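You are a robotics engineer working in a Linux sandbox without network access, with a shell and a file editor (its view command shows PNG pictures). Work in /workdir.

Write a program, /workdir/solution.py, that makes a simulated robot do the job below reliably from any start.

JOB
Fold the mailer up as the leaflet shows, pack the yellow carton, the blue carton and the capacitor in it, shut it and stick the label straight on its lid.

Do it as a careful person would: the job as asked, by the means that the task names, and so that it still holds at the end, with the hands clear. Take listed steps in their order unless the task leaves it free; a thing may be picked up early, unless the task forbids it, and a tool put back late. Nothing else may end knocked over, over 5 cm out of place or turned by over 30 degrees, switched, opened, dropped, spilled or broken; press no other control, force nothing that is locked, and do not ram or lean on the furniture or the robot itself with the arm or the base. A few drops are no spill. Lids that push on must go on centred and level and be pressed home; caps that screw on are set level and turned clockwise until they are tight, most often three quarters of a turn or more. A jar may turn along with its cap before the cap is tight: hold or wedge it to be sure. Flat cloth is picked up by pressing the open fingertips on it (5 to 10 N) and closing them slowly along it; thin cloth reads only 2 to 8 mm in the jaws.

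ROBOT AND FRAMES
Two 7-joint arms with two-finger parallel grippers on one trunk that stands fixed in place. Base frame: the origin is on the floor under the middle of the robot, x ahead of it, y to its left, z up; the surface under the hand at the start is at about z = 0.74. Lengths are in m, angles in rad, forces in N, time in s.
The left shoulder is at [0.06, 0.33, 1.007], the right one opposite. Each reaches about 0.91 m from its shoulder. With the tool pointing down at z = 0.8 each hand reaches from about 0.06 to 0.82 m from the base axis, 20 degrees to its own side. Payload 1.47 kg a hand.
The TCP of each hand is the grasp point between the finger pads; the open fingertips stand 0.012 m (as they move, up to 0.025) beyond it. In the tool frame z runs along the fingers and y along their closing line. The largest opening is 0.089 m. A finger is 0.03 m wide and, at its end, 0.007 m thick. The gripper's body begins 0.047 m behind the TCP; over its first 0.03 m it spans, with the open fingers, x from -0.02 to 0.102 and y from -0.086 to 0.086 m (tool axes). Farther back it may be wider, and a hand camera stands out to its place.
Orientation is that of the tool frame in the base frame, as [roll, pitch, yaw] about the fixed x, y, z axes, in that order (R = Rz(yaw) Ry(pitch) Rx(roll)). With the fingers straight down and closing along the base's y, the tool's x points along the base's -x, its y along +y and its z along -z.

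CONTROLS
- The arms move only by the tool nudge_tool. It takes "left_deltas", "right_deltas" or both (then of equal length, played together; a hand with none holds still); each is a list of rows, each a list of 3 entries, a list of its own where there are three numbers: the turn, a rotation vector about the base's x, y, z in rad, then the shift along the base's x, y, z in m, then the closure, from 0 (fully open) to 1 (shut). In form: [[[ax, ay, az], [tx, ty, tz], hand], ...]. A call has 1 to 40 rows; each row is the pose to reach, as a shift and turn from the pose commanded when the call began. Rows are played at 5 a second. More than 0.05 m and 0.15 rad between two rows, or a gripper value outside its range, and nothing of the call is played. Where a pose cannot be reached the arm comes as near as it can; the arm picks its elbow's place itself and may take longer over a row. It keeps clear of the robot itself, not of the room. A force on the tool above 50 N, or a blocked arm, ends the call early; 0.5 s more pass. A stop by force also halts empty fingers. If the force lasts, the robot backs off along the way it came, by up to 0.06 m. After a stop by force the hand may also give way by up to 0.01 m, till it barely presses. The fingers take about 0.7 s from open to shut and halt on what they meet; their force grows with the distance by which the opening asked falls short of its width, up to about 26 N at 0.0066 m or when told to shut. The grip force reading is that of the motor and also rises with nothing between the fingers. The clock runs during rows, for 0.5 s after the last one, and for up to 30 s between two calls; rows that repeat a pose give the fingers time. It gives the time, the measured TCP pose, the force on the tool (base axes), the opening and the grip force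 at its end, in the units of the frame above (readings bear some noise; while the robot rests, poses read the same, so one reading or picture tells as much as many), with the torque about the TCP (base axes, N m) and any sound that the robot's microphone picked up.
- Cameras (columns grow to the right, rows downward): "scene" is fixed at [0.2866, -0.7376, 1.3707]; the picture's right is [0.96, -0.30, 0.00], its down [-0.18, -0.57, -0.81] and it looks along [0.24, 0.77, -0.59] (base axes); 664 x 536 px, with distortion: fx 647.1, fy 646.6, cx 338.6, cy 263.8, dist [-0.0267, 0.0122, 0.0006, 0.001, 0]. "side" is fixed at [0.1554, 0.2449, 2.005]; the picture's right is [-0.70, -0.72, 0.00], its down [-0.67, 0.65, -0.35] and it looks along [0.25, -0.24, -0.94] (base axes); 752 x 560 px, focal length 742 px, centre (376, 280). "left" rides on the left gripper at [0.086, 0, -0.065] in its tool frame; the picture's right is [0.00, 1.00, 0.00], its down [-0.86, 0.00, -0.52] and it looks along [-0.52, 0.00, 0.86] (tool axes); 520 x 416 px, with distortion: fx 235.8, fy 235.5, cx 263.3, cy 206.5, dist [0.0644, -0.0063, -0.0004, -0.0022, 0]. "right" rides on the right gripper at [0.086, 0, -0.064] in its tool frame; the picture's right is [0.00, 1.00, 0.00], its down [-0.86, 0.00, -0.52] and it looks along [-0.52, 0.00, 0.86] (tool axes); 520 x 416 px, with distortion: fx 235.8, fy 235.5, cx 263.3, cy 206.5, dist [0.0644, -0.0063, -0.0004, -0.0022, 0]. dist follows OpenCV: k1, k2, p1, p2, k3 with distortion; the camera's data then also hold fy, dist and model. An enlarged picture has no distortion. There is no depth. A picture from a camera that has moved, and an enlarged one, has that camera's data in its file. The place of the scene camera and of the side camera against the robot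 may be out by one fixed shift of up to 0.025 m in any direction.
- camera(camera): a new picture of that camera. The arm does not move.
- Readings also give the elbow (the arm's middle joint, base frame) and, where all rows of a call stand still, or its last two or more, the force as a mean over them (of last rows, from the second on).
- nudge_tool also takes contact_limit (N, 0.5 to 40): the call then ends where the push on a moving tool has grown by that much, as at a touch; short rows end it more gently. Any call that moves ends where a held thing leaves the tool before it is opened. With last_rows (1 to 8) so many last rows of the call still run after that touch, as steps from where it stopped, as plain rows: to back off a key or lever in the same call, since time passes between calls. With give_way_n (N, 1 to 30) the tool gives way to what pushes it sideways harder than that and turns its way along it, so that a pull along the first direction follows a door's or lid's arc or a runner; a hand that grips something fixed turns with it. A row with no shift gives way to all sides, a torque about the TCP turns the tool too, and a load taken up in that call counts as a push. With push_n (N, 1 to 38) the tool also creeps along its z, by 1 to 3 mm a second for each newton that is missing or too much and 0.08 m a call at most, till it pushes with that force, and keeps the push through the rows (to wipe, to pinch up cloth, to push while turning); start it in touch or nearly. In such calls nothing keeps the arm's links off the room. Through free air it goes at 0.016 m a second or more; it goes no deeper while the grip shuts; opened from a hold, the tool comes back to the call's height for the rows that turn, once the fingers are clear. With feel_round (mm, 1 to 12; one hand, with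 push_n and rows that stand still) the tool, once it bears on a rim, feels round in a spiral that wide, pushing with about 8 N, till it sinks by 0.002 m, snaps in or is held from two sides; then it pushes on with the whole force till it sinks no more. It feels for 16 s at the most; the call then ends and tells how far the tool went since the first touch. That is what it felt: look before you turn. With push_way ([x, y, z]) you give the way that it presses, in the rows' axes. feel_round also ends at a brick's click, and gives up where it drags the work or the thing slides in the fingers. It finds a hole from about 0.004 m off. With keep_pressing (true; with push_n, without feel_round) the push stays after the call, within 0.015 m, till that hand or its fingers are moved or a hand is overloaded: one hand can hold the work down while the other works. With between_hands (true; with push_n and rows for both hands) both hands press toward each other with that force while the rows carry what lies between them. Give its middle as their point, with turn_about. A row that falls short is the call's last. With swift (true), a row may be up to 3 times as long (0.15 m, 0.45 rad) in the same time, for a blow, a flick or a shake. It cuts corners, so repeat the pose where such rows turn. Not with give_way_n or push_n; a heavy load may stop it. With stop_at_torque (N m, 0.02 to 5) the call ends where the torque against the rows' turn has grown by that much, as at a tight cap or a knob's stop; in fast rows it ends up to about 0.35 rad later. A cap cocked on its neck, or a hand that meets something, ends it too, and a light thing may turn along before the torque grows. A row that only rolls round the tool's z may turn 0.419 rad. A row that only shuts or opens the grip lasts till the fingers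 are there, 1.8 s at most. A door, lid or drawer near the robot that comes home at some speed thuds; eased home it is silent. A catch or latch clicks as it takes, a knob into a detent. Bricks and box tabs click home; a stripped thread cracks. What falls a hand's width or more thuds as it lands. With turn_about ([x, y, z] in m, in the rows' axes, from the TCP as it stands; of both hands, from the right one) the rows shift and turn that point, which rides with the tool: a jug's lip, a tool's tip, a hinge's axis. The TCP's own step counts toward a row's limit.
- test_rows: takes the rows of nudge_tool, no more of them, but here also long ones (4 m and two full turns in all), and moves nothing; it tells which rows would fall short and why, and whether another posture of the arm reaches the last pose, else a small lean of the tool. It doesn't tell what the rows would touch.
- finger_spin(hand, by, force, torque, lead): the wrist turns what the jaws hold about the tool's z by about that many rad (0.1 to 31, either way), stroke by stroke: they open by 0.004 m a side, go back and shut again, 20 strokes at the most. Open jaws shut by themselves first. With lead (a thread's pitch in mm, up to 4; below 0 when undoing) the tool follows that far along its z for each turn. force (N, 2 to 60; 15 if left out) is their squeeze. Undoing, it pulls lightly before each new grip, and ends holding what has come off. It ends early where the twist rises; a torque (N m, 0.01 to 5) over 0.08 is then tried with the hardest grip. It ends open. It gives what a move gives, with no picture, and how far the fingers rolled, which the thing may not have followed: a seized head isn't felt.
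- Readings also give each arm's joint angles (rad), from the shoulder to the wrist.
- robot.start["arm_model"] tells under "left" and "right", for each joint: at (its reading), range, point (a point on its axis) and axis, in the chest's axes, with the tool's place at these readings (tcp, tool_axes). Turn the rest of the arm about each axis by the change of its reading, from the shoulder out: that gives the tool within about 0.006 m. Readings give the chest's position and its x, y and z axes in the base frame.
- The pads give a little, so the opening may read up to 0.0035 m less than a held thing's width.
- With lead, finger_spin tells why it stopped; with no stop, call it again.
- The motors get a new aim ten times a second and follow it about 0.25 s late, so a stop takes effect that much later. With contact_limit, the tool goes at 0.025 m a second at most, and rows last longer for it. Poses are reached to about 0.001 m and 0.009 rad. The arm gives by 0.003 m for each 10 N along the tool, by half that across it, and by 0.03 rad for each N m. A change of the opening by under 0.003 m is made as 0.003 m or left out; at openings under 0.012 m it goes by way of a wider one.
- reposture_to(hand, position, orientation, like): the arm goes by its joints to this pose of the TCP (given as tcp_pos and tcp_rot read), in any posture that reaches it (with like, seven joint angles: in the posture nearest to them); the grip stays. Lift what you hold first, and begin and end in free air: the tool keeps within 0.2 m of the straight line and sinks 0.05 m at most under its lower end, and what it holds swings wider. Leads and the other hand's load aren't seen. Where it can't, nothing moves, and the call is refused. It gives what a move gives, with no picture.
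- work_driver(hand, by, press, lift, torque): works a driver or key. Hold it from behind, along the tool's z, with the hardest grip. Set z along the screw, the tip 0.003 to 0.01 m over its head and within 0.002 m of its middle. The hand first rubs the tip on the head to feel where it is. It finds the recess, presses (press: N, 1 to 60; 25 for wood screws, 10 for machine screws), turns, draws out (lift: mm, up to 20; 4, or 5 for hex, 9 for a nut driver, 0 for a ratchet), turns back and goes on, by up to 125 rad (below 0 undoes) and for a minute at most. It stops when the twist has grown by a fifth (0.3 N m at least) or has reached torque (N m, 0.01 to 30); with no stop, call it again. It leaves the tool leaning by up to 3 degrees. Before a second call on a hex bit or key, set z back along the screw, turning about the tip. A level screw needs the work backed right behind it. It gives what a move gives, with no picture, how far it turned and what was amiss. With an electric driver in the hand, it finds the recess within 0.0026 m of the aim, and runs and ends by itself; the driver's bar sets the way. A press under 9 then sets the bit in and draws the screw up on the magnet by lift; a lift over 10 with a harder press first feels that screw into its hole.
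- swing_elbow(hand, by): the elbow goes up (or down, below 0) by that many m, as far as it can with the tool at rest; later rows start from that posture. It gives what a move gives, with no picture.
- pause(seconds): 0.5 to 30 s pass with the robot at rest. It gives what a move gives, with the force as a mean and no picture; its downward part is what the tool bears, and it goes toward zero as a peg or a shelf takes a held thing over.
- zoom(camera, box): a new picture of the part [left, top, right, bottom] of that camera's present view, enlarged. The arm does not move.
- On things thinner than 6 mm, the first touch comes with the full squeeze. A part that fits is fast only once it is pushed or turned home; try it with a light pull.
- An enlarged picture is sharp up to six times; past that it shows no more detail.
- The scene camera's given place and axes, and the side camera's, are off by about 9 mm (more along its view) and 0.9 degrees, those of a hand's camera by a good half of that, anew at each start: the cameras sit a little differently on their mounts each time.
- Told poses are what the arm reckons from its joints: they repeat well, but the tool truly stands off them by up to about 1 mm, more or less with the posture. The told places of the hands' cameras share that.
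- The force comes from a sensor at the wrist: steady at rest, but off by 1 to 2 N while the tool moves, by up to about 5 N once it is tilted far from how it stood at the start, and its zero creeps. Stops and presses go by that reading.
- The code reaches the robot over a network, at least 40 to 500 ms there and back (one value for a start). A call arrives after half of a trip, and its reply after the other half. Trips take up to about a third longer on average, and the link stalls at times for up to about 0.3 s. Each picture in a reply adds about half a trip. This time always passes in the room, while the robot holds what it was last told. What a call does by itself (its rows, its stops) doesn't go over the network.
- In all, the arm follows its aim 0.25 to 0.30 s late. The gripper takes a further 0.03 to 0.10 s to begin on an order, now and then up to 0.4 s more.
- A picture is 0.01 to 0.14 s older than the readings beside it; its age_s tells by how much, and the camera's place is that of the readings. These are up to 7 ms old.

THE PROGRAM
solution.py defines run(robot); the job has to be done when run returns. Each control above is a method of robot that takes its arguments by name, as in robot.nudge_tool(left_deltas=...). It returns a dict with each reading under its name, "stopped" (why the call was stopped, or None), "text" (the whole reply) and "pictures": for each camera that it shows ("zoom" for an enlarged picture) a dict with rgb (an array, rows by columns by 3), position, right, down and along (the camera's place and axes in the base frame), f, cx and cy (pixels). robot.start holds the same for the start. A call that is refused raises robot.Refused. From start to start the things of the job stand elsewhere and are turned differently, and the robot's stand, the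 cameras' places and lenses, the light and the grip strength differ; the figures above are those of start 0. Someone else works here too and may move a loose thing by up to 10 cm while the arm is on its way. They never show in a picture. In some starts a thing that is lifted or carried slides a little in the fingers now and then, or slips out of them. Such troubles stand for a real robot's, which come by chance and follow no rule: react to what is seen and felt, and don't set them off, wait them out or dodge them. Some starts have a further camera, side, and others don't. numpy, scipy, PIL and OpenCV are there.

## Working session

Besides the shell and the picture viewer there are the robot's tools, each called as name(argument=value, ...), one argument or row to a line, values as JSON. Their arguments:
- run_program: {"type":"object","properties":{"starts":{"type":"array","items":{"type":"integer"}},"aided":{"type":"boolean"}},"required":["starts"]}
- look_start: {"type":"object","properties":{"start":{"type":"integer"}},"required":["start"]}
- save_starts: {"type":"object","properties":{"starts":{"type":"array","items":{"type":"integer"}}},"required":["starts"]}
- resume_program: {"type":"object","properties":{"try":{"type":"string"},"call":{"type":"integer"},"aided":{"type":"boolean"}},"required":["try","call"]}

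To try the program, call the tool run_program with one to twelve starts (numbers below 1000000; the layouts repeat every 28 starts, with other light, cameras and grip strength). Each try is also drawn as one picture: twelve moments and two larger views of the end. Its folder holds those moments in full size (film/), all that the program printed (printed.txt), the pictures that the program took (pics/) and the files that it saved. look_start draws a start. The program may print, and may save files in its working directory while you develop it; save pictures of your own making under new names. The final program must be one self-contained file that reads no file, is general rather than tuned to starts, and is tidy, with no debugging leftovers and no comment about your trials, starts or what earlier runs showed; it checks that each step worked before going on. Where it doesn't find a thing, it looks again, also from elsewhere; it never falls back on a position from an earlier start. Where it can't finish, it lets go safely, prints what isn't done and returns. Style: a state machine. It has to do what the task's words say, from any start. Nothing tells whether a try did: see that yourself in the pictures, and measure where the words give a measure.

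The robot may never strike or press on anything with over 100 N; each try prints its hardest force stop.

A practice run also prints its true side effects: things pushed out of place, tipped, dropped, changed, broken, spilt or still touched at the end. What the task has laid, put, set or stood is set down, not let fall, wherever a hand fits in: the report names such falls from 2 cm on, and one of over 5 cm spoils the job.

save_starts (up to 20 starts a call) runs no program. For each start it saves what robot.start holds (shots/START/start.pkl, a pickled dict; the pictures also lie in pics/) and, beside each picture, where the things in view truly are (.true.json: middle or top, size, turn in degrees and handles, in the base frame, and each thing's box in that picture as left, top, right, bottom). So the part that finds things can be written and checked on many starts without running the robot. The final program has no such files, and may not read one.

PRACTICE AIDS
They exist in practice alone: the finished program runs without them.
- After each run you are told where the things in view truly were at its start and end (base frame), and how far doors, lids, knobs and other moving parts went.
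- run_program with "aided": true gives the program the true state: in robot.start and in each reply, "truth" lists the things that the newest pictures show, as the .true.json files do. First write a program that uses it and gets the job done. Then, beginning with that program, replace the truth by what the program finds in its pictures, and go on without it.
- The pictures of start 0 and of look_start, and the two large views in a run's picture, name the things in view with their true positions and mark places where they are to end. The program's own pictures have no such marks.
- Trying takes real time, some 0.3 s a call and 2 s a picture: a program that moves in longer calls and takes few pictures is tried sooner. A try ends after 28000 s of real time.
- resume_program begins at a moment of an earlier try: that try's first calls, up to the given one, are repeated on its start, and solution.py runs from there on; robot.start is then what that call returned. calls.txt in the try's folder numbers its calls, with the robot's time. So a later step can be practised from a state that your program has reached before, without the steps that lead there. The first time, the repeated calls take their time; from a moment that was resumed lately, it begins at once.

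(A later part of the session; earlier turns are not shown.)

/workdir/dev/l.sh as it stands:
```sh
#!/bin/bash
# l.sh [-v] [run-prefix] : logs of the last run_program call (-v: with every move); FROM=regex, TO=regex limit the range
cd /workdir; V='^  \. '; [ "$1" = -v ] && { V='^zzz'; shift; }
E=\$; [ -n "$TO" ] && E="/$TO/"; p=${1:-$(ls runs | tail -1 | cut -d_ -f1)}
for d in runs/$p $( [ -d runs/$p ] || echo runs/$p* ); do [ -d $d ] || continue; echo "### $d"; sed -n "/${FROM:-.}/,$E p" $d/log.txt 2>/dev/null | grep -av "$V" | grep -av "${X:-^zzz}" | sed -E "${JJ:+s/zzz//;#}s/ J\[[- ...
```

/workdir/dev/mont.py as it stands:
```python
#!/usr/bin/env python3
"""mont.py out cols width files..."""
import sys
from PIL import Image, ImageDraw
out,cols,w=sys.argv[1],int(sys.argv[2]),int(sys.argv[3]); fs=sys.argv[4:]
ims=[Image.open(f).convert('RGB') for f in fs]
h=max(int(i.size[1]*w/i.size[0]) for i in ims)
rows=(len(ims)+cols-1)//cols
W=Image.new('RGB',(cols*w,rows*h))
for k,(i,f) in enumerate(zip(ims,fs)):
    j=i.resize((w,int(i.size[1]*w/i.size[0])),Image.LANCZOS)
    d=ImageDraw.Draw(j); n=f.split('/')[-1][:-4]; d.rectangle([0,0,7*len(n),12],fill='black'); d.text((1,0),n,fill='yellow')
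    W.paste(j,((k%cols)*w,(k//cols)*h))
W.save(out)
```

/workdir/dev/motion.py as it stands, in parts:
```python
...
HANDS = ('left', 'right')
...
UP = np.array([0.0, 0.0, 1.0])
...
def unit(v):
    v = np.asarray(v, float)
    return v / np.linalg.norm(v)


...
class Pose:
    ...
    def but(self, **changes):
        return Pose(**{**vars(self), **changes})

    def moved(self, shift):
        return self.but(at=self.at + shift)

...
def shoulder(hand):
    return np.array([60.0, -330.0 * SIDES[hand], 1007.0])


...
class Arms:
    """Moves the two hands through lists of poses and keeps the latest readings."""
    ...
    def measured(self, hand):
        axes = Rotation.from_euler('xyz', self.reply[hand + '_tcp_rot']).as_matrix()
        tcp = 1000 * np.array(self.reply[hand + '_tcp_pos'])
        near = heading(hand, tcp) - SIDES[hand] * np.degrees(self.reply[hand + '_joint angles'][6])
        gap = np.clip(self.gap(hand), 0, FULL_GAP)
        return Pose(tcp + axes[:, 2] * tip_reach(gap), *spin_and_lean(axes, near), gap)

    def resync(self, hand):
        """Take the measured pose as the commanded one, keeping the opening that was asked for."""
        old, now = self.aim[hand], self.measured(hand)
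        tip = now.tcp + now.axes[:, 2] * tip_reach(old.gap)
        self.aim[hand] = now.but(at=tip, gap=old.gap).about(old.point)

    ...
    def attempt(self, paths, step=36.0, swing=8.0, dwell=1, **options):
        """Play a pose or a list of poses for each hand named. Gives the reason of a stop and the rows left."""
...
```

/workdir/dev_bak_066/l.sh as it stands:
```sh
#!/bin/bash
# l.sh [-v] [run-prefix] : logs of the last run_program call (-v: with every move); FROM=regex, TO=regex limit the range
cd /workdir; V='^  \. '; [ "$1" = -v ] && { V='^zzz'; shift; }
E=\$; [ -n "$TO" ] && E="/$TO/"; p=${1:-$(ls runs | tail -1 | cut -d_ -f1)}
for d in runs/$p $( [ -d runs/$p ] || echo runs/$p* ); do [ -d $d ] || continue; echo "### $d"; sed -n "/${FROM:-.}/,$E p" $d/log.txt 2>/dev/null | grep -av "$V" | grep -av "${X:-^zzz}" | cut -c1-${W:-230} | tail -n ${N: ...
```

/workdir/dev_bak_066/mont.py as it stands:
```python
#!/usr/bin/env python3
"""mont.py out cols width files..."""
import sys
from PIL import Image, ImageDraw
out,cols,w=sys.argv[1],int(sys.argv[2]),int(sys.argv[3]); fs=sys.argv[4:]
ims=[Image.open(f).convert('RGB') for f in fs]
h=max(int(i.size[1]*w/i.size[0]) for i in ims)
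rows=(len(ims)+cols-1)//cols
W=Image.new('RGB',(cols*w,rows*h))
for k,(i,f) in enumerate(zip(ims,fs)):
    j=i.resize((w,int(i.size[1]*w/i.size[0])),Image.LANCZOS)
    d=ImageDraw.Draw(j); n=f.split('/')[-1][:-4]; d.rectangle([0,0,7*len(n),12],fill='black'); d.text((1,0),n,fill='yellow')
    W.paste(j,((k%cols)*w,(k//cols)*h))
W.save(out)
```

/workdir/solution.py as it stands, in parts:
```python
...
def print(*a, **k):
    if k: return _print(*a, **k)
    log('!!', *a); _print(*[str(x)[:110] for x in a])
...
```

```bash
cd /workdir && JJ=1 FROM='== align' W=330 dev/l.sh -v 067_start21; JJ=1 FROM='== align' TO='== crease' W=330 dev/l.sh -v 067_start12 | grep -a -B3 -A3 '  \* '
```

```text
### runs/067_start21
== align call 15 t20 real18 J [-30,-34,37,131,21,78,87] [-20,-57,30,166,19,51,56] place [348,60,-81] edge 184.00
  . 16 t27 fetch l [-212,180.2,87.8] [0,-0.1,0] g52.0 J[37,20,-16,112,-2,56,-45] | 
  item 17 yell sup 0.81 err [-0.9,1.1,0.4]
  . 18 t29 fetch l [-210.7,181.8,7.8] [-0.1,-0.1,0] g52.0 J[36,28,-14,114,-1,45,-45] | 
  . 19 t31 fetch l [-210.2,182.3,8.7] [0,-0.3,0] g36.0 J[36,28,-14,114,-1,46,-45] | 
  . 20 t35 put_down l [-326.1,141.2,18.9] [0,-0.1,-0.5] g36.0 J[28,18,-18,128,-5,40,-55] | 
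  . 21 t36 put_down l [-325.9,141.1,9] [-0.2,-0.2,-0.1] g36.0 J[27,19,-17,128,-4,38,-55] | 
  . 22 t37 put_down l [-325.9,141.2,8.7] [-0.1,-0.2,0.3] g42.0 J[27,19,-17,128,-4,38,-55] | 
  . 23 t39 put_down l [-325.6,141.1,40.6] [-0.1,-0.3,0.3] g42.0 J[28,15,-18,128,-6,43,-54] | 
  . 24 t41 rise l [-325.8,141.4,241.1] [0,-0.2,0.2] g42.0 J[28,-1,-17,111,-9,75,-55] | 
  . 25 t46 fetch l [-315.2,-15.5,88.3] [0.1,0,0.3] g54.5 J[-4,-17,9,154,9,52,21] | 
  item 26 blue sup 0.75 err [-0,-1.2,0.5]
  . 27 t48 fetch l [-315.7,-13.5,7.7] [0.3,-0.1,0.3] g54.5 J[-4,-2,10,157,9,34,21] | 
  . 28 t49 fetch l [-315.8,-13,7.7] [0.1,0,0.1] g33.2 J[-4,-2,10,157,9,35,21] | 
!! align: the blue carton is not between the fingers
  . 29 t51 back_out l [-319.7,-6.8,52.9] [0.1,-0.2,0.1] g33.2 J[-4,-10,9,154,8,45,21] | 
  . 30 t53 rise l [-319.5,-6.8,240.6] [0.1,-0.3,-0.1] g33.2 J[-4,-27,7,135,7,81,22] | 
  . 31 t54 rest l [-290.1,-127.3,259.6] [0.1,-0.1,0] g0.0 J[0,-64,10,151,9,92,27] | 
  . 32 t56 back_out r [287.6,41.7,227.5] [0.2,-0.1,0] g88.8 J[-19,-63,27,162,17,62,56] | 
  . 33 t57 rise r [287.6,41.4,240.5] [0,-0.3,0.2] g88.8 J[-20,-63,26,160,16,64,56] | 
  . 34 t59 rest r [153.7,-4.1,260.5] [0.3,0,0.1] g0.0 J[-17,-49,34,139,25,85,70] | 
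== align call 34 t59 real43 J [0,-64,10,151,9,92,27] [-17,-49,34,139,25,85,70] place [348,60,-81] edge 184.00
  . 35 t62 view_from l [-115,-45.4,251.8] [0,0.8,-0.5] g0.0 J[-22,-75,41,150,57,83,97] r [146.5,25.9,251.6] [-0.2,-0,0.3] g0.0 J[-17,-54,25,151,41,74,71] | 
  look 37 lr sup 0.97 err [0,-0.3,0.5] moved [0.4,0.1,-0]
  . 38 t67 fetch l [-316.2,-13.1,88.1] [0.2,-0.1,0.2] g55.5 J[-4,-16,9,153,9,52,21] | 
  item 39 blue sup 0.00 err [-76.8,7,10.5]
  . 40 t70 rise l [-316.2,-13.7,240.5] [0.2,-0.2,-0.1] g55.5 J[-4,-28,7,136,8,81,23] | 
  . 41 t71 view_from l [-290.7,-127.8,259.8] [-0,0.1,-0.3] g0.0 J[0,-64,10,151,9,92,27] | 
  . repo 42 l 1 [0,-64,10,151,9,92,27] [61,-71,-22,150,-21,98,-80] 3.0s
  . 43 t76 view_from l [-349.7,-66.7,253.8] [0.1,0.5,-0.2] g0.0 J[57,-82,-40,149,-33,93,-92] | 
  . 45 t81 view_from l [-362.1,-40.9,256.5] [0.1,0.1,-0.1] g0.0 J[-21,-49,12,147,13,77,75] | 
  item 46 blue sup 0.87 err [0.1,1,0.1]
  . 47 t86 fetch l [-390.6,-31.9,87.8] [0,-0.1,0.4] g56.0 J[7,-18,-15,154,-4,53,8] | 
  item 48 blue sup 0.76 err [-0.5,-0.6,-0.3]
  . 49 t88 fetch l [-391.4,-30.2,7.9] [0.1,-0.3,0] g56.0 J[8,-3,-16,158,0,35,4] | 
  . 50 t90 fetch l [-390.9,-30,8] [0.1,-0.3,0] g40.0 J[8,-3,-16,158,-0,36,4] | 
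  . 51 t94 put_down l [-397.6,28.8,18.8] [0.2,0.1,-0.3] g40.0 J[9,4,-15,146,3,40,3] | 
  . 52 t95 put_down l [-397.7,29.1,8.7] [-0.2,0.1,-0.1] g40.0 J[9,6,-15,146,4,38,2] | 
  . 53 t96 put_down l [-397.7,28.8,8.3] [-0.2,-0,0.4] g46.4 J[9,6,-15,146,4,38,2] | 
  . 54 t98 put_down l [-397.3,28.4,40.5] [-0.5,-0.4,0.1] g46.4 J[9,1,-15,145,2,44,4] | 
  . 55 t100 rise l [-397.7,28.4,240.8] [-0.3,-0.2,0.2] g46.4 J[11,-18,-16,127,-3,80,9] | 
  . 56 t105 fetch l [-242.5,106.1,87.1] [0,0,0.2] g46.4 J[3,5,11,131,9,50,47] | 
  item 57 capa sup 0.43 err [2.7,0.4,0.6]
  . 58 t107 fetch l [-245,109.2,7.7] [0.3,-0.1,0.2] g46.4 J[3,16,11,133,9,37,47] | 
  . 59 t109 fetch l [-245,109.8,8] [0.2,-0.1,0.3] g30.0 J[3,16,11,133,9,38,47] | 
  . 60 t113 put_down l [-305.5,63.1,18.4] [0.2,0.2,-0.2] g30.0 J[-1,7,8,143,11,38,38] | 
  . 61 t114 put_down l [-305.5,63.4,8] [0.3,0,-0.1] g30.0 J[-1,8,8,143,11,36,37] | 
  . 62 t116 put_down l [-305.6,63.3,8.4] [0.1,0.1,0.3] g36.0 J[-1,8,8,143,11,36,37] | 
  . 63 t117 put_down l [-305.1,63.2,40.6] [0.2,-0.1,0.1] g36.0 J[-1,3,7,142,10,42,38] | 
  . 64 t119 rise l [-305.2,62.9,239.8] [-0.2,-0.1,0.1] g36.0 J[-2,-15,6,125,9,77,42] | 
  . 65 t124 drag l [-181.9,-19.8,6.2] [0.2,-0.1,0.4] g0.0 J[-20,1,52,154,-0,31,95] r [182.2,19.4,5.5] [-0.2,-0.2,0.3] g0.0 J[-35,-8,63,159,14,31,76] | 
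  * 66 t126 drag l [-185.5,-20.2,3.2] [-0.6,-0.4,1.1] g0.0 J[-20,1,52,155,-1,30,95] r [176.8,23.9,3.2] [-0.6,0.1,1.1] g0.0 J[-37,-6,64,158,9,30,80] | M [-4.1,0.9,0.5] stopped in row 10 (right hand): the force on the tool passed its limit at 50 N (the readings are from after the stop)
!! align: stopped in row 10 (right hand): the force on the tool passed its limit at 50 N (the readings are from after the stop); the commanded pose is now the measured one
  . 67 t128 back_out l [-183.7,-16.1,48.2] [-0.2,0.3,0.1] g0.0 J[-17,-11,50,152,14,41,84] | M [-4.2,1.9,0.5] 
  . 68 t130 rise l [-184.3,-15.9,240.6] [0,-0.1,0.3] g0.0 J[-11,-32,35,133,17,80,78] | M [-4.2,1.9,0.5] 
  . 69 t132 rest l [-289.7,-127.5,259.7] [0.1,0.1,-0.1] g0.0 J[-7,-65,13,151,12,93,62] | M [-4.2,1.9,0.5] 
  . 70 t133 back_out r [174.2,28.5,48.2] [0,-0.2,0] g0.0 J[-29,-18,56,156,22,43,70] | M [-4.2,1.9,0.5] 
  . 71 t135 rise r [174.2,27.9,239.7] [-0.1,0.1,-0.3] g0.0 J[-23,-38,37,136,20,82,65] | M [-4.2,1.9,0.5] 
  . 72 t136 rest r [153.7,-4.3,260] [-0.2,-0.2,0] g0.0 J[-17,-48,34,139,25,85,66] | M [-4.2,1.9,0.5] 
== align call 72 t136 real105 J [-7,-65,14,151,12,93,62] [-17,-48,34,139,25,85,66] place [348,60,-81] edge 184.00
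  . 73 t139 view_from l [-114.9,-45.3,251] [-0,1,0] g0.0 J[-14,-69,40,151,52,76,101] r [146.4,26,251.6] [0.1,-0.3,0.2] g0.0 J[-19,-54,26,150,42,75,70] | M [-4.2,1.9,0.5] 
  look 75 lr sup 0.97 err [0.5,-1.1,-0.1] moved [-3.7,0.8,0.4]
  . 76 t144 drag l [-182.2,20.2,5.8] [-0,0.1,0.3] g0.0 J[-20,9,48,147,-12,34,104] r [182.2,-20.2,5.8] [-0.1,-0.4,0] g0.0 J[-27,-18,63,164,30,34,66] | 
  . 77 t149 drag l [-265.3,-14.3,3] [3.1,0.7,7.8] g0.0 J[-26,-4,45,159,5,29,80] r [95.2,39.2,3.2] [2.7,-2.1,7.7] g0.0 J[-29,17,61,144,-25,36,111] | M [-56.1,18.1,7.1] 
  . 78 t150 drag l [-266.9,-17.1,31.4] [0.1,0.1,0.3] g0.0 J[-23,-12,43,159,13,37,74] r [95.2,39,34] [0.3,0,0] g0.0 J[-39,8,73,145,-12,40,101] | M [-56.1,18.1,7.1] 
  . 79 t152 drag l [-267.3,-17.5,153.6] [0,-0.1,0.1] g0.0 J[-18,-32,33,149,17,65,68] r [94.6,39.1,152.3] [0.1,-0.3,0.3] g0.0 J[-29,-24,59,136,23,65,74] | M [-56.1,18.1,7.1] 
  . 80 t155 view_from l [-135.4,-11.8,251.6] [0.3,0.6,-0.3] g0.0 J[-20,-67,26,156,43,77,87] r [135.6,-12,251.1] [-0.2,0,0.3] g0.0 J[-19,-46,42,142,50,68,81] | M [27.9,-3.5,-8] 
  look 82 lr sup 0.96 err [-0.2,-1.1,-0.3] moved [26.9,-8.4,-8.3]
  . 83 t160 drag l [-181.7,20.5,5.7] [0,0,0.4] g0.0 J[-29,2,50,153,-2,31,93] r [182.1,-19.8,5.8] [-0,-0.2,0] g0.0 J[-68,-4,104,153,8,32,84] | 
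  . 84 t164 drag l [-208.4,2.4,2.7] [3.3,2.2,8.2] g0.0 J[-29,-4,48,159,6,29,84] r [155.2,11.2,3.1] [1.4,-3.1,7.8] g0.0 J[-82,-17,119,144,25,37,72] | M [-18.6,3.7,4.3] 
  . 85 t165 drag l [-211,-1.9,31.5] [-0,-0.2,0.1] g0.0 J[-25,-13,45,158,15,37,77] r [154.8,11.3,33.3] [-0.1,-0.3,-0.1] g0.0 J[-71,-9,107,144,14,40,80] | M [-19.7,2.8,4.3] 
  . 86 t167 drag l [-210.8,-2.3,152.8] [-0.1,-0.1,0.2] g0.0 J[-20,-32,35,149,19,66,71] r [156.2,11,153.5] [0.4,-0.4,-0.2] g0.0 J[-81,25,121,136,-23,65,110] | M [-19.7,2.8,4.3] 
  . 87 t169 view_from l [-230.3,-80.4,259.2] [0.1,0.3,0] g0.0 J[-12,-67,17,151,15,94,66] r [230.4,-80.2,259.7] [-0.3,-0.2,0] g0.0 J[-97,51,144,139,-27,86,116] | M [7.7,-3.7,-4] 
  . repo 88 r 0 [-97,51,144,139,-27,86,116] [30,-38,1,141,1,78,111] 4.2s
  . 89 t175 view_from l [-135.3,-11.2,250.8] [0.3,0.8,-0.6] g0.0 J[-20,-67,26,156,42,78,87] r [135.5,-12,251.6] [-0.1,0,-0.1] g0.0 J[34,-33,1,145,15,50,108] | M [7.7,-3.7,-4] 
  look 91 lr sup 0.98 err [0.6,-0.3,-0.3] moved [8,-4.6,-4.3]
  . 92 t180 drag l [-181.6,19.9,5.9] [-0.1,-0.2,0.2] g0.0 J[-32,-3,51,157,3,31,88] r [182,-19.9,5.9] [-0,-0.2,0.2] g0.0 J[35,4,0,149,-0,32,91] | 
  * 93 t183 drag l [-184,18.7,3.2] [-0.5,-0.3,1] g0.0 J[-32,-3,50,157,4,30,88] r [179.1,-13.8,3.4] [-0.3,0,0.9] g0.0 J[35,6,0,148,-0,32,91] | M [-1.4,2.4,0.3] stopped in row 10 (right hand): the force on the tool passed its limit at 50 N (the readings are from after the stop)
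!! align: stopped in row 10 (right hand): the force on the tool passed its limit at 50 N (the readings are from after the stop); the commanded pose is now the measured one
== end call 93 t183 real155
16:31:29
  . 27 t42 fetch l [-41.6,-225.5,7.6] [0.5,-0.1,0.5] g46.0 J[1,9,21,143,-12,39,-12] | M [-1.9,-1.3,-0.1] 
  . 28 t43 fetch l [-41.4,-226.2,7.6] [0.4,0.2,0.2] g30.0 J[1,9,21,143,-11,39,-13] | M [-1.9,-1.3,-0.1] 
  . 29 t48 put_down l [-207.6,-418.3,17.6] [0,0.6,-0.1] g30.0 J[-19,2,1,150,-16,34,-48] | M [-1.9,-1.3,-0.1] 
  * 30 t49 put_down l [-208.1,-417.6,10.9] [-0.1,0.2,0.7] g30.0 J[-19,3,1,150,-17,33,-47] | M [-1.9,-1.3,-0.1] stopped in row 3 (left hand): the force on the tool changed by as much as was asked; the commanded pose now lies on the row's line, as far along as th
  . 31 t50 put_down l [-208,-417.4,10.2] [0.1,0.3,0.1] g35.9 J[-19,3,1,150,-17,32,-47] | M [-1.9,-1.3,-0.1] 
  . 32 t52 put_down l [-207.7,-418.4,42.6] [0.5,-0.1,0.2] g35.9 J[-19,-3,1,149,-14,39,-50] | M [-1.9,-1.3,-0.1] 
  . 33 t54 rise l [-207.6,-417.4,239.8] [0.2,0.1,0.1] g35.9 J[-16,-21,1,132,-9,75,-57] | M [-1.9,-1.3,-0.1] 
--
  . 49 t94 put_down l [-229,127.6,40] [0.1,-0,0.6] g42.1 J[-36,43,34,91,-16,56,78] | M [-2.7,0.1,0.1] 
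  . 50 t97 rise l [-229.6,127.4,240.5] [-0.1,-0.2,0.2] g42.1 J[-35,33,38,73,-10,83,77] | M [-2.7,0.1,0.1] 
  . 51 t102 drag l [-181.9,20.2,6.1] [-0.3,0.5,0] g0.0 J[-43,27,42,128,-36,31,119] r [182,-20,5.9] [-0.2,0.5,0.5] g0.0 J[9,28,22,122,-24,21,103] | M [-2.7,0.1,0.1] 
  * 52 t107 drag l [-215.9,-61.1,3.2] [-0.1,-0.1,0.3] g0.0 J[-52,19,46,138,-24,36,107] r [146.4,-44.1,3.5] [0.3,0.7,-0.6] g0.0 J[16,28,20,122,-24,20,107] | M [-37.9,-27.1,5.1] stopped in row 26 (left hand): the force on the tool passed its limit at 50 N (the readings are from after the stop)
!! align: stopped in row 26 (left hand): the force on the tool passed its limit at 50 N (the readings are from after the stop); the commanded pose is now the measured one
  . 53 t108 back_out l [-216.4,-57.4,48.1] [-0,-0.5,0.2] g0.0 J[-57,11,52,136,-13,41,99] | M [-37.9,-27.1,5.1] 
  . 54 t110 rise l [-216.4,-57.2,240.1] [-0,-0.3,0.3] g0.0 J[-60,-15,50,120,12,74,79] | M [-37.9,-27.1,5.1] 
```

```bash
cd /workdir && sed -n 60,70p runs/067_start21/calls.txt | cut -c1-400; cat > /tmp/e1.py <<'E'

def run(robot):
    A=Arms(robot)
    for h in HANDS: A.aim[h]=A.aim[h].but(gap=0)
    P={h:A.aim[h] for h in HANDS}
    def st(tag):
        print(tag,*[(h[0],np.round(A.measured(h).at-P[h].at,1).tolist(),np.round(A.reply[h+'_force'],1).tolist()) for h in HANDS],(A.reply['stopped'] or '')[:40])
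    for n in (1,2,3,4,5,6,8,12):
        A.attempt({h:[P[h]]*n for h in HANDS},dwell=0,push_n=9,push_way=[0,0,-1]); st('static%d'%n)
        A.attempt({h:P[h].moved(UP*20) for h in HANDS})
        for h in HANDS: A.resync(h)
        A.attempt({h:P[h] for h in HANDS},step=10)
E
cat dev/motion.py /tmp/e1.py > solution.py
```

```text
60 112.8 s nudge_tool
61 114.1 s nudge_tool
62 115.5 s nudge_tool
63 117.0 s nudge_tool
64 119.1 s nudge_tool
65 123.7 s nudge_tool
66 126.2 s nudge_tool
67 127.5 s nudge_tool
68 129.6 s nudge_tool
69 131.5 s nudge_tool
70 132.8 s nudge_tool
```

resume_program(
  try="runs/067_start21",
  call=65,
)

```text
start 21: the program ran to its end; ended at 158 s after 24 calls; force stops 0; side effects: none; picture: runs/068_start21/film.png
truly, at the start (base frame, m): mailer middle [0.327, -0.028, 0.741], turned -97.0 degrees; yellow carton middle [0.532, 0.162, 0.749], turned 111.0 degrees; mailer inside top [0.331, -0.028, 0.743], turned -97.0 degrees; blue carton middle [0.348, 0.287, 0.748], turned 112.0 degrees; capacitor middle [0.461, 0.201, 0.749], turned 40.0 degrees; label middle [0.395, -0.363, 0.816], turned -118.0 degrees; mailer right lid wing middle [0.476, -0.141, 0.741], turned to 0.0 degrees (shut 90.0, open 0.0); mailer right back ear middle [0.395, -0.141, 0.741], turned to 0.0 degrees (shut 90.0, open 0.0); mailer lid middle [0.487, -0.046, 0.741], turned to -0.0 degrees (shut 90.0, open 0.0); mailer back wall middle [0.408, -0.037, 0.741], turned to -0.0 degrees (shut 90.0, open 0.0); mailer right outer wall middle [0.314, -0.142, 0.741], turned to -0.0 degrees (shut 90.0, open 0.0); mailer right wall top middle [0.311, -0.175, 0.741], turned to -0.0 degrees (shut 90.0, open 0.0); mailer right inner wall middle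 [0.307, -0.207, 0.741], turned to -0.0 degrees (shut 90.0, open 0.0); mailer tuck flap middle [0.562, -0.054, 0.741], turned to -0.0 degrees (shut 90.0, open 0.0); mailer left inner wall middle [0.348, 0.151, 0.741], turned to -0.0 degrees (shut 90.0, open 0.0); mailer left lid wing middle [0.498, 0.049, 0.741], turned to 0.0 degrees (shut 90.0, open 0.0)
truly, at the end (base frame, m): mailer middle [0.328, -0.028, 0.742], turned -96.0 degrees; yellow carton middle [0.504, 0.281, 0.749], turned 111.0 degrees; mailer inside top [0.332, -0.028, 0.743], turned -96.0 degrees; blue carton middle [0.4, 0.364, 0.748], turned 101.0 degrees; capacitor middle [0.422, 0.267, 0.749], turned 41.0 degrees; label middle [0.395, -0.363, 0.816], turned -118.0 degrees; mailer left inner wall middle [0.349, 0.151, 0.742], turned to 0.2 degrees (shut 90.0, open 0.0); mailer right inner wall middle [0.308, -0.207, 0.742], turned to 0.2 degrees (shut 90.0, open 0.0); mailer left wall top middle [0.345, 0.12, 0.742], turned to -0.2 degrees (shut 90.0, open 0.0); mailer right wall top middle [0.311, -0.175, 0.742], turned to -0.2 degrees (shut 90.0, open 0.0); mailer left outer wall middle [0.341, 0.087, 0.742], turned to 0.0 degrees (shut 90.0, open 0.0); mailer right outer wall middle [0.315, -0.143, 0.742], turned to 0.0 degrees (shut 90.0, open 0.0); mailer right back ear middle [0.395, -0.141, 0.742], turned to 0.0 degrees (shut 90.0, open 0.0); mailer left front ear middle [0.261, 0.085, 0.742], turned to 0.0 degrees (shut 90.0, open 0.0); mailer left back ear middle [0.419, 0.067, 0.742], turned to 0.0 degrees (shut 90.0, open 0.0); mailer right front ear middle [0.237, -0.123, 0.742], turned to 0.0 degrees (shut 90.0, open 0.0)
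truly, parts that move: mailer right lid wing turns from 90 (shut) to 0 (open) degrees: 0 at the start, 0 to 0 on the way, 0 at the end; mailer right back ear turns from 90 (shut) to 0 (open) degrees: 0 at the start, 0 to 0 on the way, 0 at the end; mailer lid turns from 90 (shut) to 0 (open) degrees: -0 at the start, -0 to -0 on the way, -0 at the end; mailer back wall turns from 90 (shut) to 0 (open) degrees: -0 at the start, -0 to -0 on the way, -0 at the end; mailer right outer wall turns from 90 (shut) to 0 (open) degrees: -0 at the start, -0 to -0 on the way, 0 at the end; mailer right wall top turns from 90 (shut) to 0 (open) degrees: -0 at the start, -0.2 to -0 on the way, -0.2 at the end; mailer right inner wall turns from 90 (shut) to 0 (open) degrees: -0 at the start, -0 to 0.2 on the way, 0.2 at the end; mailer tuck flap turns from 90 (shut) to 0 (open) degrees: -0 at the start, -0 to -0 on the way, -0 at the end
static1 ('l', [0.1, 0.1, -2.7], [-0.4, 0.1, 1.5]) ('r', [0.1, 0.2, -2.1], [-0.3, -0.2, 0.3]) 
static2 ('l', [0.2, -0.3, -3.1], [-3.7, 2.6, 11.8]) ('r', [-0.0, -0.5, -3.0], [-5.7, -2.6, 15.0]) 
static3 ('l', [-0.6, -0.2, -3.4], [-5.1, 3.3, 14.7]) ('r', [0.0, 0.6, -3.0], [-5.5, -1.9, 13.9]) 
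static4 ('l', [0.3, 0.4, -3.1], [-3.2, 1.9, 9.4]) ('r', [0.0, 0.2, -2.8], [-2.9, -0.5, 6.6]) 
static5 ('l', [-0.3, 0.2, -3.2], [-1.8, 1.3, 5.6]) ('r', [0.5, -0.3, -2.7], [-2.6, -0.8, 6.2]) 
static6 ('l', [-0.1, -0.3, -3.2], [-2.6, 2.0, 8.5]) ('r', [-0.2, 0.3, -2.9], [-3.3, -0.6, 8.6]) 
static8 ('l', [0.3, -0.7, -3.1], [-2.9, -0.2, 8.5]) ('r', [0.1, -0.7, -3.0], [-3.7, -1.0, 9.2]) 
static12 ('l', [0.0, 0.5, -3.2], [-2.6, 3.6, 8.8]) ('r', [0.7, 0.4, -2.6], [-3.1, -2.2, 8.8])
```

```bash
cd /workdir && cat > /tmp/e1.py <<'E'

def run(robot):
    A=Arms(robot)
    for h in HANDS: A.aim[h]=A.aim[h].but(gap=0)
    P={h:A.aim[h] for h in HANDS}
    way=unit([1,1,0]); out={h:unit((P[h].at-shoulder(h))*[1,1,0])[:2] for h in HANDS}
    def st(tag):
        print(tag,*[(h[0],np.round(A.measured(h).at-P[h].at,1).tolist(),np.round(A.reply[h+'_force'],1).tolist()) for h in HANDS],(A.reply['stopped'] or '')[:40])
    for lean,step in ((6,10),(6,6),(6,4),(20,10),(20,6),(-10,6),(30,10)):
        Q={h:P[h].but(lean=out[h]*lean).moved(UP*(1+abs(lean)/8)) for h in HANDS}
        A.attempt(Q,step=10)
        A.attempt({h:[Q[h]]*7+[Q[h].moved(way*step*k) for k in range(1,1+int(42/step))] for h in HANDS},dwell=0,push_n=9,push_way=[0,0,-1]); st('lean%d step%d'%(lean,step))
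        D=A.measured('right').at-P['right'].at; D[2]=0
        A.attempt({h:A.aim[h].moved(-D) for h in HANDS},step=6,push_n=9,push_way=[0,0,-1]); st('   back')
        A.attempt({h:A.aim[h].moved(UP*25) for h in HANDS})
        for h in HANDS: A.resync(h)
E
cat dev/motion.py /tmp/e1.py > solution.py
```

```text
(no output)
```

resume_program(
  try="runs/067_start21",
  call=65,
)

```text
start 21: the program ran to its end; ended at 182 s after 28 calls; force stops 1, the hardest at 50 N; side effects: none; picture: runs/069_start21/film.png
truly, at the start (base frame, m): mailer middle [0.327, -0.028, 0.741], turned -97.0 degrees; yellow carton middle [0.532, 0.162, 0.749], turned 111.0 degrees; mailer inside top [0.331, -0.028, 0.743], turned -97.0 degrees; blue carton middle [0.348, 0.287, 0.748], turned 112.0 degrees; capacitor middle [0.461, 0.201, 0.749], turned 40.0 degrees; label middle [0.395, -0.363, 0.816], turned -118.0 degrees; mailer right lid wing middle [0.476, -0.141, 0.741], turned to 0.0 degrees (shut 90.0, open 0.0); mailer right back ear middle [0.395, -0.141, 0.741], turned to 0.0 degrees (shut 90.0, open 0.0); mailer lid middle [0.487, -0.046, 0.741], turned to -0.0 degrees (shut 90.0, open 0.0); mailer back wall middle [0.408, -0.037, 0.741], turned to -0.0 degrees (shut 90.0, open 0.0); mailer right outer wall middle [0.314, -0.142, 0.741], turned to -0.0 degrees (shut 90.0, open 0.0); mailer right wall top middle [0.311, -0.175, 0.741], turned to -0.0 degrees (shut 90.0, open 0.0); mailer right inner wall middle [0.307, -0.207, 0.741], turned to -0.0 degrees (shut 90.0, open 0.0); mailer tuck flap middle [0.562, -0.054, 0.741], turned to -0.0 degrees (shut 90.0, open 0.0); mailer left inner wall middle [0.348, 0.151, 0.741], turned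 to -0.0 degrees (shut 90.0, open 0.0); mailer left lid wing middle [0.498, 0.049, 0.741], turned to 0.0 degrees (shut 90.0, open 0.0)
truly, at the end (base frame, m): mailer middle [0.346, -0.026, 0.742], turned -98.0 degrees; yellow carton middle [0.504, 0.281, 0.749], turned 111.0 degrees; mailer inside top [0.35, -0.027, 0.743], turned -98.0 degrees; blue carton middle [0.4, 0.364, 0.748], turned 101.0 degrees; capacitor middle [0.422, 0.267, 0.749], turned 41.0 degrees; label middle [0.395, -0.363, 0.816], turned -118.0 degrees; mailer right inner wall middle [0.32, -0.205, 0.742], turned to 0.1 degrees (shut 90.0, open 0.0); mailer left inner wall middle [0.371, 0.152, 0.742], turned to 0.1 degrees (shut 90.0, open 0.0); mailer right wall top middle [0.325, -0.173, 0.742], turned to -0.1 degrees (shut 90.0, open 0.0); mailer left wall top middle [0.367, 0.121, 0.742], turned to -0.1 degrees (shut 90.0, open 0.0); mailer right outer wall middle [0.329, -0.14, 0.742], turned to 0.0 degrees (shut 90.0, open 0.0); mailer left outer wall middle [0.362, 0.088, 0.742], turned to 0.0 degrees (shut 90.0, open 0.0); mailer left front ear middle [0.282, 0.089, 0.742], turned to 0.1 degrees (shut 90.0, open 0.0); mailer right back ear middle [0.41, -0.141, 0.742], turned to 0.2 degrees (shut 90.0, open 0.0); mailer right front ear middle [0.252, -0.119, 0.742], turned to 0.0 degrees (shut 90.0, open 0.0); mailer left back ear middle [0.439, 0.067, 0.742], turned to 0.1 degrees (shut 90.0, open 0.0)
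truly, parts that move: mailer right lid wing turns from 90 (shut) to 0 (open) degrees: 0 at the start, 0 to 0 on the way, 0 at the end; mailer right back ear turns from 90 (shut) to 0 (open) degrees: 0 at the start, 0 to 0.2 on the way, 0.2 at the end; mailer lid turns from 90 (shut) to 0 (open) degrees: -0 at the start, -0 to -0 on the way, -0 at the end; mailer back wall turns from 90 (shut) to 0 (open) degrees: -0 at the start, -0 to -0 on the way, -0 at the end; mailer right outer wall turns from 90 (shut) to 0 (open) degrees: -0 at the start, -0 to -0 on the way, 0 at the end; mailer right wall top turns from 90 (shut) to 0 (open) degrees: -0 at the start, -0.2 to -0 on the way, -0.1 at the end; mailer right inner wall turns from 90 (shut) to 0 (open) degrees: -0 at the start, -0 to 0.2 on the way, 0.1 at the end; mailer tuck flap turns from 90 (shut) to 0 (open) degrees: -0 at the start, -0 to -0 on the way, -0 at the end
lean6 step10 ('l', [28.8, 28.4, -3.1], [-1.8, -1.4, 6.6]) ('r', [28.6, 28.2, -2.8], [-3.3, -2.5, 8.3]) 
   back ('l', [2.1, 1.4, -3.2], [1.7, 3.7, 10.1]) ('r', [3.5, 2.3, -2.6], [1.9, 2.7, 7.6]) 
lean6 step6 ('l', [30.4, 29.1, -2.9], [-2.0, -2.1, 6.9]) ('r', [30.0, 29.6, -2.6], [-2.5, -3.0, 8.2]) 
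   back ('l', [2.9, 1.0, -3.1], [0.2, 2.0, 9.6]) ('r', [3.9, 2.9, -2.8], [2.1, 3.5, 6.8]) 
lean6 step4 ('l', [28.2, 27.4, -3.1], [-3.3, -2.0, 8.2]) ('r', [28.3, 28.3, -2.6], [-2.4, -1.9, 7.0]) 
   back ('l', [2.9, 0.6, -3.2], [2.5, 3.3, 9.5]) ('r', [3.4, 3.1, -2.7], [2.1, 2.1, 7.6]) 
lean20 step10 ('l', [29.4, 26.6, -2.2], [-2.8, -1.9, 8.8]) ('r', [28.3, 28.1, -2.0], [-2.4, -3.0, 7.2]) 
   back ('l', [2.9, 0.6, -2.2], [1.7, 2.4, 8.6]) ('r', [3.0, 2.5, -2.0], [2.1, 2.6, 8.2]) 
lean20 step6 ('l', [30.7, 27.8, -2.4], [-1.8, -2.5, 8.5]) ('r', [29.9, 29.3, -1.9], [-2.8, -2.0, 6.6]) 
   back ('l', [3.2, 0.7, -2.3], [1.6, 2.1, 8.0]) ('r', [2.5, 2.2, -1.9], [2.0, 1.8, 8.2]) 
lean-10 step6 ('l', [18.1, 16.9, -2.4], [0.4, -0.1, 1.1]) ('r', [17.4, 17.2, -2.1], [-0.6, 0.5, 1.3]) stopped in row 13 (right hand): the forc
   back ('l', [3.2, -0.7, -2.9], [2.6, 2.0, 6.6]) ('r', [2.2, 1.5, -2.5], [-0.2, 1.2, 9.3]) 
lean30 step10 ('l', [28.8, 26.6, -1.6], [-2.5, -1.7, 7.6]) ('r', [27.7, 27.4, -1.2], [-2.7, -3.0, 7.6]) 
   back ('l', [3.4, 1.1, -1.7], [1.6, 2.8, 9.0]) ('r', [2.8, 2.3, -1.2], [3.2, 2.6, 8.5])
```

```bash
cd /workdir && FROM='== align' W=200 dev/l.sh 067_start9 | head -60; ls runs/067_start9/*item* | tail -20 | tr '\n' ' '
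```

```text
### runs/067_start9
== align call 15 t25 real21 J [-32,-35,39,131,21,78,86] [-41,-3,43,131,-13,36,76] place [568,70,-84] edge 484.00
  item 17 yell sup 0.81 err [-1.3,-0.1,0.1]
  item 26 blue sup 0.75 err [-0.9,-0.6,-0.3]
  look 40 lr sup 0.95 err [0.2,0.9,0.1] moved [-13.9,-6.4,-9.9]
  look 47 lr sup 0.96 err [0.6,-0.5,-0] moved [-17.5,13.1,-19.7]
  look 54 lr sup 0.10 err [91.3,25.1,43.1] moved [46,49.4,-23.3]
  look 57 lr sup 0.98 err [0.8,-0.2,-0] moved [-13.4,122.2,-66.5]
  look 60 lr sup 0.96 err [0.2,-0.3,-0.2] moved [-0.6,-0.1,-0.1]
  look 67 lr sup 0.07 err [77.1,-17.6,24.6] moved [-39.6,53,-21.3]
  look 70 lr sup 0.97 err [0.5,0.3,-0.1] moved [-80.1,120.5,-45.9]
  look 73 lr sup 0.96 err [-0,0.2,-0.1] moved [-0.5,-0.2,-0]
  item 75 capa sup 0.11 err [5.2,-10,54.6]
  item 80 capa sup 0.67 err [0,0.8,0.4]
  item 82 capa sup 0.55 err [-2.3,-1.1,2]
  item 87 capa sup 0.54 err [1.2,2.2,-0.2]
  item 92 capa sup 0.55 err [-2.1,-1,1.9]
  item 97 capa sup 0.50 err [1.4,1.7,-0.2]
  item 102 capa sup 0.57 err [-2.4,-1.2,2.2]
!! align: the capacitor is not where it is expected
== align call 106 t236 real220 J [6,-14,-0,123,0,71,18] [-17,1,37,107,-1,72,104] place [568,70,-84] edge 484.00
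  look 109 lr sup 0.95 err [0.3,-0.2,0] moved [0.3,-0.4,0.1]
  item 113 capa sup 0.55 err [1.4,1.8,-0.3]
  item 118 capa sup 0.57 err [-1.9,-1,2]
  item 123 capa sup 0.54 err [1.2,2,-0.2]
  item 128 capa sup 0.54 err [-2.5,-1.2,2.1]
  item 133 capa sup 0.52 err [1.5,1.9,-0.3]
  item 138 capa sup 0.56 err [-2.4,-1.1,2]
!! align: the capacitor is not where it is expected
== align call 142 t317 real280 J [6,-14,-1,122,0,72,18] [-17,1,37,107,-0,72,104] place [568,70,-84] edge 484.00
  look 145 lr sup 0.96 err [0.2,0.1,-0.1] moved [-0.1,0.4,-0.1]
  item 149 capa sup 0.56 err [1.4,2.1,-0.4]
  item 154 capa sup 0.57 err [-2.4,-1.2,1.9]
  item 159 capa sup 0.53 err [1.2,2.1,-0.3]
  item 164 capa sup 0.56 err [-2.5,-1.1,2.1]
  item 169 capa sup 0.56 err [1.2,2,-0.4]
  item 174 capa sup 0.56 err [-2.4,-1,2.2]
!! align: the capacitor is not where it is expected
== end call 174 t391 real367
16:37:34
runs/067_start9/d0026_item.pkl runs/067_start9/d0075_item.pkl runs/067_start9/d0080_item.pkl runs/067_start9/d0082_item.pkl runs/067_start9/d0087_item.pkl runs/067_start9/d0092_item.pkl runs/067_start9/d0097_item.pkl runs/067_start9/d0102_item.pkl runs/067_start9/d0113_item.pkl runs/067_start9/d0118_item.pkl runs/067_start9/d0123_item.pkl runs/067_start9/d0128_item.pkl runs/067_start9/d0133_item.pkl runs/067_start9/d0138_item.pkl runs/067_start9/d0149_item.pkl runs/067_start9/d0154_item.pkl runs/067_start9/d0159_item.pkl runs/067_start9/d0164_item.pkl runs/067_start9/d0169_item.pkl runs/067_start9/d0174_item.pkl 
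```

```bash
cd /workdir && FROM='== yellow' W=250 dev/l.sh -v 067_start12; grep -a '^==\|^!!' runs/067_start12/log.txt | cut -c1-150
```

```text
### runs/067_start12
== yellow call 257 t630 real1113 J [-12,-24,15,136,25,53,95] [62,12,-30,101,24,53,96]
  . 258 t636 fetch l [-202.5,153,87.9] [-0.6,-0.3,0.4] g52.3 r [241.6,-72.9,256.5] [-0.2,-0.4,0] g0.0 | M [-2.6,0.3,0.6] 
  item 259 yell sup 0.81 err [-2.9,0.9,-0.4]
  . 260 t638 fetch l [-202.8,152.9,7.4] [-0.5,-0.6,0.2] g52.3 | M [-2.6,0.3,0.6] 
  . 261 t639 fetch l [-203.3,153,8.5] [-0.5,-0.6,-0.2] g35.9 | M [-2.6,0.3,0.6] 
  . 264 t662 put_down l [-22.9,-2.8,22.1] [-0.8,-0.2,-0.9] g35.9 | M [-2.6,0.3,0.6] 
  . 265 t663 put_down l [-22.3,-2.8,11.9] [-0.6,0.2,-0.8] g35.9 | M [-2.6,0.3,0.6] 
  . 266 t664 put_down l [-22.3,-2.9,11.8] [-0.3,-0,-0.5] g42.1 | M [-2.6,0.3,0.6] 
  . 267 t666 put_down l [-23,-2.8,43.9] [-0.8,-0.2,-0.5] g42.1 | M [-2.6,0.3,0.6] 
  . 268 t668 push_on l [10,-4.1,15.3] [-0.5,-0.1,-0.5] g0.0 | M [-2.6,0.3,0.6] 
  . 269 t671 push_on l [-17.9,-4.2,46.5] [-0.4,0.1,-0.5] g0.0 | M [-2.6,0.3,0.6] 
  . 270 t672 look_inside l [-17.5,-18.9,106.2] [-0.9,-0.2,-0.3] g0.0 | M [-2.6,0.3,0.6] 
  . 271 t674 rise l [-17.7,-19.6,241.1] [-0.8,-0.1,-0.5] g0.0 | M [-2.6,0.3,0.6] 
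  . 272 t676 view_from l [-217,-109.7,261] [-0.5,-0.1,-0.1] g88.9 | M [-2.6,0.3,0.6] 
  . repo 273 l 0 [-126,43,137,135,-29,81,-122] [-5,-29,1,136,0,72,96] 5.1s
  . 274 t684 view_from l [23,-27.1,242.1] [-0.4,-0.1,-0.4] g88.9 | M [-2.6,0.3,0.6] 
  item 275 yell sup 0.50 err [-2.2,-10.5,-0.3]
  . 276 t687 push_on l [-217.2,-110.6,260.1] [-0.3,-0.2,0.1] g0.0 | M [-2.6,0.3,0.6] 
  . repo 277 l 1 [-6,-29,2,134,1,75,96] [58,-45,-45,132,-30,84,-120] 5.0s
  . 278 t695 push_on l [-50.2,-31.3,194.8] [-0.6,-0.1,0.1] g0.0 | M [-2.6,0.3,0.6] 
  . 279 t699 push_on l [-48,-3.7,22.3] [-1.3,-0.9,18.1] g0.0 | M [1.1,3.6,0.6] 
  . 280 t701 push_on l [-77.8,-7,44.4] [-0.9,0.2,-0.2] g0.0 | M [-29.8,1.5,0.6] 
  . 281 t702 look_inside l [-77.5,-22,104.4] [-0.6,-0.1,-0.5] g0.0 | M [-29.8,1.5,0.6] 
  . 282 t704 rise l [-78,-21.9,239.6] [-1,0.2,-0.2] g0.0 | M [-29.8,1.5,0.6] 
  . 283 t710 view_from l [22.1,-28.7,241.4] [-0.5,0.3,-0.5] g88.9 | M [-29.8,1.5,0.6] 
  item 284 yell sup 0.50 err [2.5,4.1,0.6]
  . 285 t713 push_on l [-218.1,-110.9,259.3] [-0.5,-0.3,0] g0.0 | M [-29.8,1.5,0.6] 
  . repo 286 l 1 [1,-29,-4,135,-2,74,99] [58,-46,-45,133,-31,84,-120] 5.1s
  . 287 t720 push_on l [-50.5,-35.8,194.3] [-0.6,0.1,0] g0.0 | M [-29.8,1.5,0.6] 
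  . 288 t724 push_on l [-51.3,-10.6,13.5] [-1,-0,-0.2] g0.0 | M [-29.8,1.5,0.6] 
  . 289 t726 push_on l [-78,-10.7,44.2] [-0.9,-0.1,-0.1] g0.0 | M [-45.3,-0.4,-0.4] 
  . 290 t728 look_inside l [-77.9,-25.4,104.8] [-0.9,-0,-0.2] g0.0 | M [-45.3,-0.4,-0.4] 
  . 291 t729 rise l [-78,-25.6,239.9] [-1.2,0,-0.3] g0.0 | M [-45.3,-0.4,-0.4] 
  . 292 t735 view_from l [22.1,-27.7,241.9] [-0.8,0.1,-0.5] g88.9 | M [-45.3,-0.4,-0.4] 
  item 293 yell sup 0.00 err [0.4,56,2.6]
  . 294 t741 view_from l [-95.7,-50.2,256.4] [-1.5,0.3,0.6] g0.0 | M [-45.3,-0.4,-0.4] 
  . 296 t746 view_from l [-99.2,-21.2,258.6] [-1.2,-0.1,0.2] g0.0 | M [-45.3,-0.4,-0.4] 
  item 297 yell sup 0.47 err [-2.1,4.7,-0.5]
!! yellow: the yellow carton is not in the mailer
== end call 297 t746 real1239
16:37:34
== survey call 2 t0 real1 J [70,-26,-52,121,-21,77,-154] [32,-6,-3,120,-0,65,-151]
== align call 15 t18 real17 J [-31,-34,38,131,21,78,87] [-0,-62,35,169,21,51,59] place [528,150,-75] edge 332.00
!! align: stopped in row 26 (left hand): the force on the tool passed its limit at 50 N (the readings are from after the stop); the commanded pose is 
== align call 58 t117 real102 J [-51,-37,36,133,21,79,69] [4,6,25,101,-3,74,83] place [528,150,-75] edge 332.00
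== crease call 75 t145 real132 J [-49,-32,41,135,43,62,77] [4,11,28,103,10,51,101]
!! crease: the walls have not stayed up
== crease call 93 t194 real190 J [-46,-35,33,133,19,78,83] [27,6,1,102,-0,73,104]
== lid call 109 t236 real238 J [-25,-24,21,136,30,55,86] [45,41,-6,95,28,34,94]
== back call 111 t250 real254 J [-9,40,-12,80,57,73,-120] [45,41,-6,95,28,34,94]
== front call 129 t308 real359 J [3,-24,2,137,18,50,100] [33,38,-5,100,28,40,-5]
== right ears call 143 t345 real437 J [-0,-24,5,137,19,51,99] [41,10,-7,102,18,52,100]
== left ears call 166 t412 real623 J [5,9,9,142,43,24,76] [33,11,2,101,16,52,101]
== left side call 188 t474 real780 J [2,-24,2,137,18,50,100] [34,33,8,106,25,31,99]
== left lock call 197 t495 real838 J [63,-19,-49,121,-1,61,-122] [34,33,8,106,25,31,99]
== right side call 218 t543 real937 J [-15,-25,18,136,26,53,94] [31,11,3,101,15,52,102]
== right lock call 236 t583 real1022 J [-8,8,22,142,38,23,79] [47,25,-14,76,22,73,-138]
== yellow call 257 t630 real1113 J [-12,-24,15,136,25,53,95] [62,12,-30,101,24,53,96]
!! yellow: the yellow carton is not in the mailer
== end call 297 t746 real1239
```

```bash
cd /workdir && python3 dev/show.py runs/067_start12/d0275_item.pkl t && cp v/show.png v/s1.png && python3 dev/show.py runs/067_start12/d0284_item.pkl t && cp v/show.png v/s2.png && python3 dev/mont.py v/m.png 1 1000 v/s1.png v/s2.png; cat dev/show.py dev/offline.py
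```

```text
exec(open('/workdir/dev/offline.py').read().split("if __name__")[0])
def draw(views, solids_list, out, tint=None):
    ims=[]
    for v,(shot,jpg,*_) in views:
        im=cv2.cvtColor(cv2.imdecode(jpg,1),cv2.COLOR_RGB2BGR)
        im=(im*(0.6+0.4*v.seen[...,None])).astype(np.uint8)
        for solids,col in zip(solids_list,((0,255,0),(0,0,255),(255,0,0))):
            m=paint([v.project(s) for s in solids],v.shape)
            cv2.drawContours(im,cv2.findContours(m,cv2.RETR_LIST,cv2.CHAIN_APPROX_NONE)[0],-1,col,1)
        ims.append(cv2.resize(im,(520,int(520*im.shape[0]/im.shape[1]))))
        if tint: ims.append(cv2.resize(cv2.cvtColor((255*v.tint(tint)).astype(np.uint8),cv2.COLOR_GRAY2BGR),ims[-1].shape[1::-1]))
    H=max(i.shape[0] for i in ims); ims=[np.pad(i,((0,H-i.shape[0]),(0,0),(0,0))) for i in ims]
    if len(ims)>2: ims=[np.vstack(ims[k:k+2]) for k in range(0,len(ims)-1,2)]
    cv2.imwrite(out,np.hstack(ims))
NAMES = {'front wall': 'front', 'back wall': 'back', 'tuck flap': 'tuck', 'outer wall': 'outer', 'wall top': 'top', 'inner wall': 'inner', 'lid wing': 'wing'}
def true_name(n):
    n = n[7:]
    for k, v in NAMES.items(): n = n.replace(k, v)
    return n
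def true_mailer(T,base={}):
    t=T['mailer']; return Mailer(Frame(1000*t['centre'][0],1000*t['centre'][1],t['yaw']),{**base,**{true_name(n):x['now'] for n,x in T.items() if 'now' in x}})
if __name__=='__main__':
    f=sys.argv[1]; f=f if f[0]=='/' else '/workdir/'+f
    D=pickle.load(open(f,'rb')); V=views_of(D['views'])
    if 'mailer' in os.path.basename(f):
        m,fit=fit_mailer(V,Mailer(Frame(*D['frame']),D['angles']),min(D['slack'],30.),D['creases'])
        print(np.round(frame_values(m.frame),1),fit.support,{k:round(m.angles[k]) for k in D['creases']})
        draw(list(zip(V,D['views'])),[m.solids()]+([true_mailer(D['T'],D['angles']).solids()] if 'mailer' in D['T'] else []),'/workdir/v/show.png',len(sys.argv)>2 and 'mailer')
    else:
        it,fit=fit_item(V,D['name'],Item(Frame(*D['frame']),D['size']),D['slack']); print(np.round(frame_values(it.frame),1),fit.support,D['T'].get(D['name']))
        draw(list(zip(V,D['views'])),[it.solids(),Item(Frame(*D['frame']),D['size']).solids()],'/workdir/v/show.png',len(sys.argv)>2 and D['name'])
import sys,pickle,time
sys.path.insert(0,'/workdir')
import os; os.chdir('/tmp')
exec(open('/workdir/solution.py').read().split('# ================================================================ development')[0])
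def views_of(raws):
    out=[]
    for shot,jpg,hand,poses,err in raws:
        shot=dict(shot); shot['rgb']=cv2.imdecode(jpg,1)
        out.append(View(shot,hand,{h:Pose(**p) for h,p in poses.items()},err))
    return out
if __name__=='__main__':
    D=pickle.load(open('/workdir/runs/057_start0/d0233_mailer.pkl','rb'))
    V=views_of(D['views']); t=time.time()
    m,fit=fit_mailer(V,Mailer(Frame(*D['frame']),D['angles']),30.,D['creases'])
    print(frame_values(m.frame),D['T']['mailer']['centre'],D['T']['mailer']['yaw'],fit.support,m.angles['lid'],time.time()-t)
    S=pickle.load(open('/workdir/runs/057_start0/state_capacitor_215.pkl','rb'))
    tb=Table.__new__(Table); vars(tb).update(S['table']); M=Mailer(Frame(*S['mailer'][0]),S['mailer'][1])
    tall=distance_to(cells_of([s[:, :2] for s in M.solids() if s[:, 2].max() > TABLE_Z + 40], (0, 0, 0)))
    it=Item(Frame(*S['items']['capacitor'][0]),S['items']['capacitor'][1])
    c,p,ok=tb.grasp('left',it,[],tall,True); print(c,M.frame.local(p.at),p.spin-M.frame.yaw,p.lean,ok)
    t=time.time(); W=tb.carry_way('left',p,M.frame.pose((-175,-15,30),-90),tall); print(time.time()-t)
    for w in W: print(M.frame.local(w.at).round(),round(w.spin-M.frame.yaw),lookup(tall,spread(np.r_[w.at[:2],w.spin],hand_outline(10,30))).min().round())Traceback (most recent call last):
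  File "/workdir/dev/show.py", line 24, in <module>
    D=pickle.load(open(f,'rb')); V=views_of(D['views'])
                                   ~~~~~~~~^^^^^^^^^^^^
  File "<string>", line 9, in views_of
NameError: name 'View' is not defined
```

View /workdir/v/m.png

```text
The path /workdir/v/m.png does not exist. Please provide a valid path.
```

```bash
cd /workdir && sed -i "s#^exec(open('/workdir/solution.py').*#exec(''.join(open('/workdir/dev/%s.py'%f).read() for f in ('motion','model','vision','plan','folds','job')))#" dev/offline.py && python3 dev/show.py runs/067_start12/d0275_item.pkl t && cp v/show.png v/s1.png && python3 dev/show.py runs/067_start12/d0284_item.pkl t && cp v/show.png v/s2.png && python3 dev/mont.py v/m.png 1 1000 v/s1.png v/s2.png
```

```text
[ 526.6  199.4 -169. ] 0.4492753623188406 {'name': 'yellow carton', 'centre': [0.524, 0.202, 0.752], 'size': [0.058, 0.036, 0.018], 'yaw': -169.0, 'tilt': 0, 'foot_top_z': [0.743, 0.761]}
[ 522.3  225.3 -168.9] 0.4583333333333333 {'name': 'yellow carton', 'centre': [0.519, 0.229, 0.752], 'size': [0.058, 0.036, 0.018], 'yaw': -169.0, 'tilt': 0, 'foot_top_z': [0.743, 0.761]}
```

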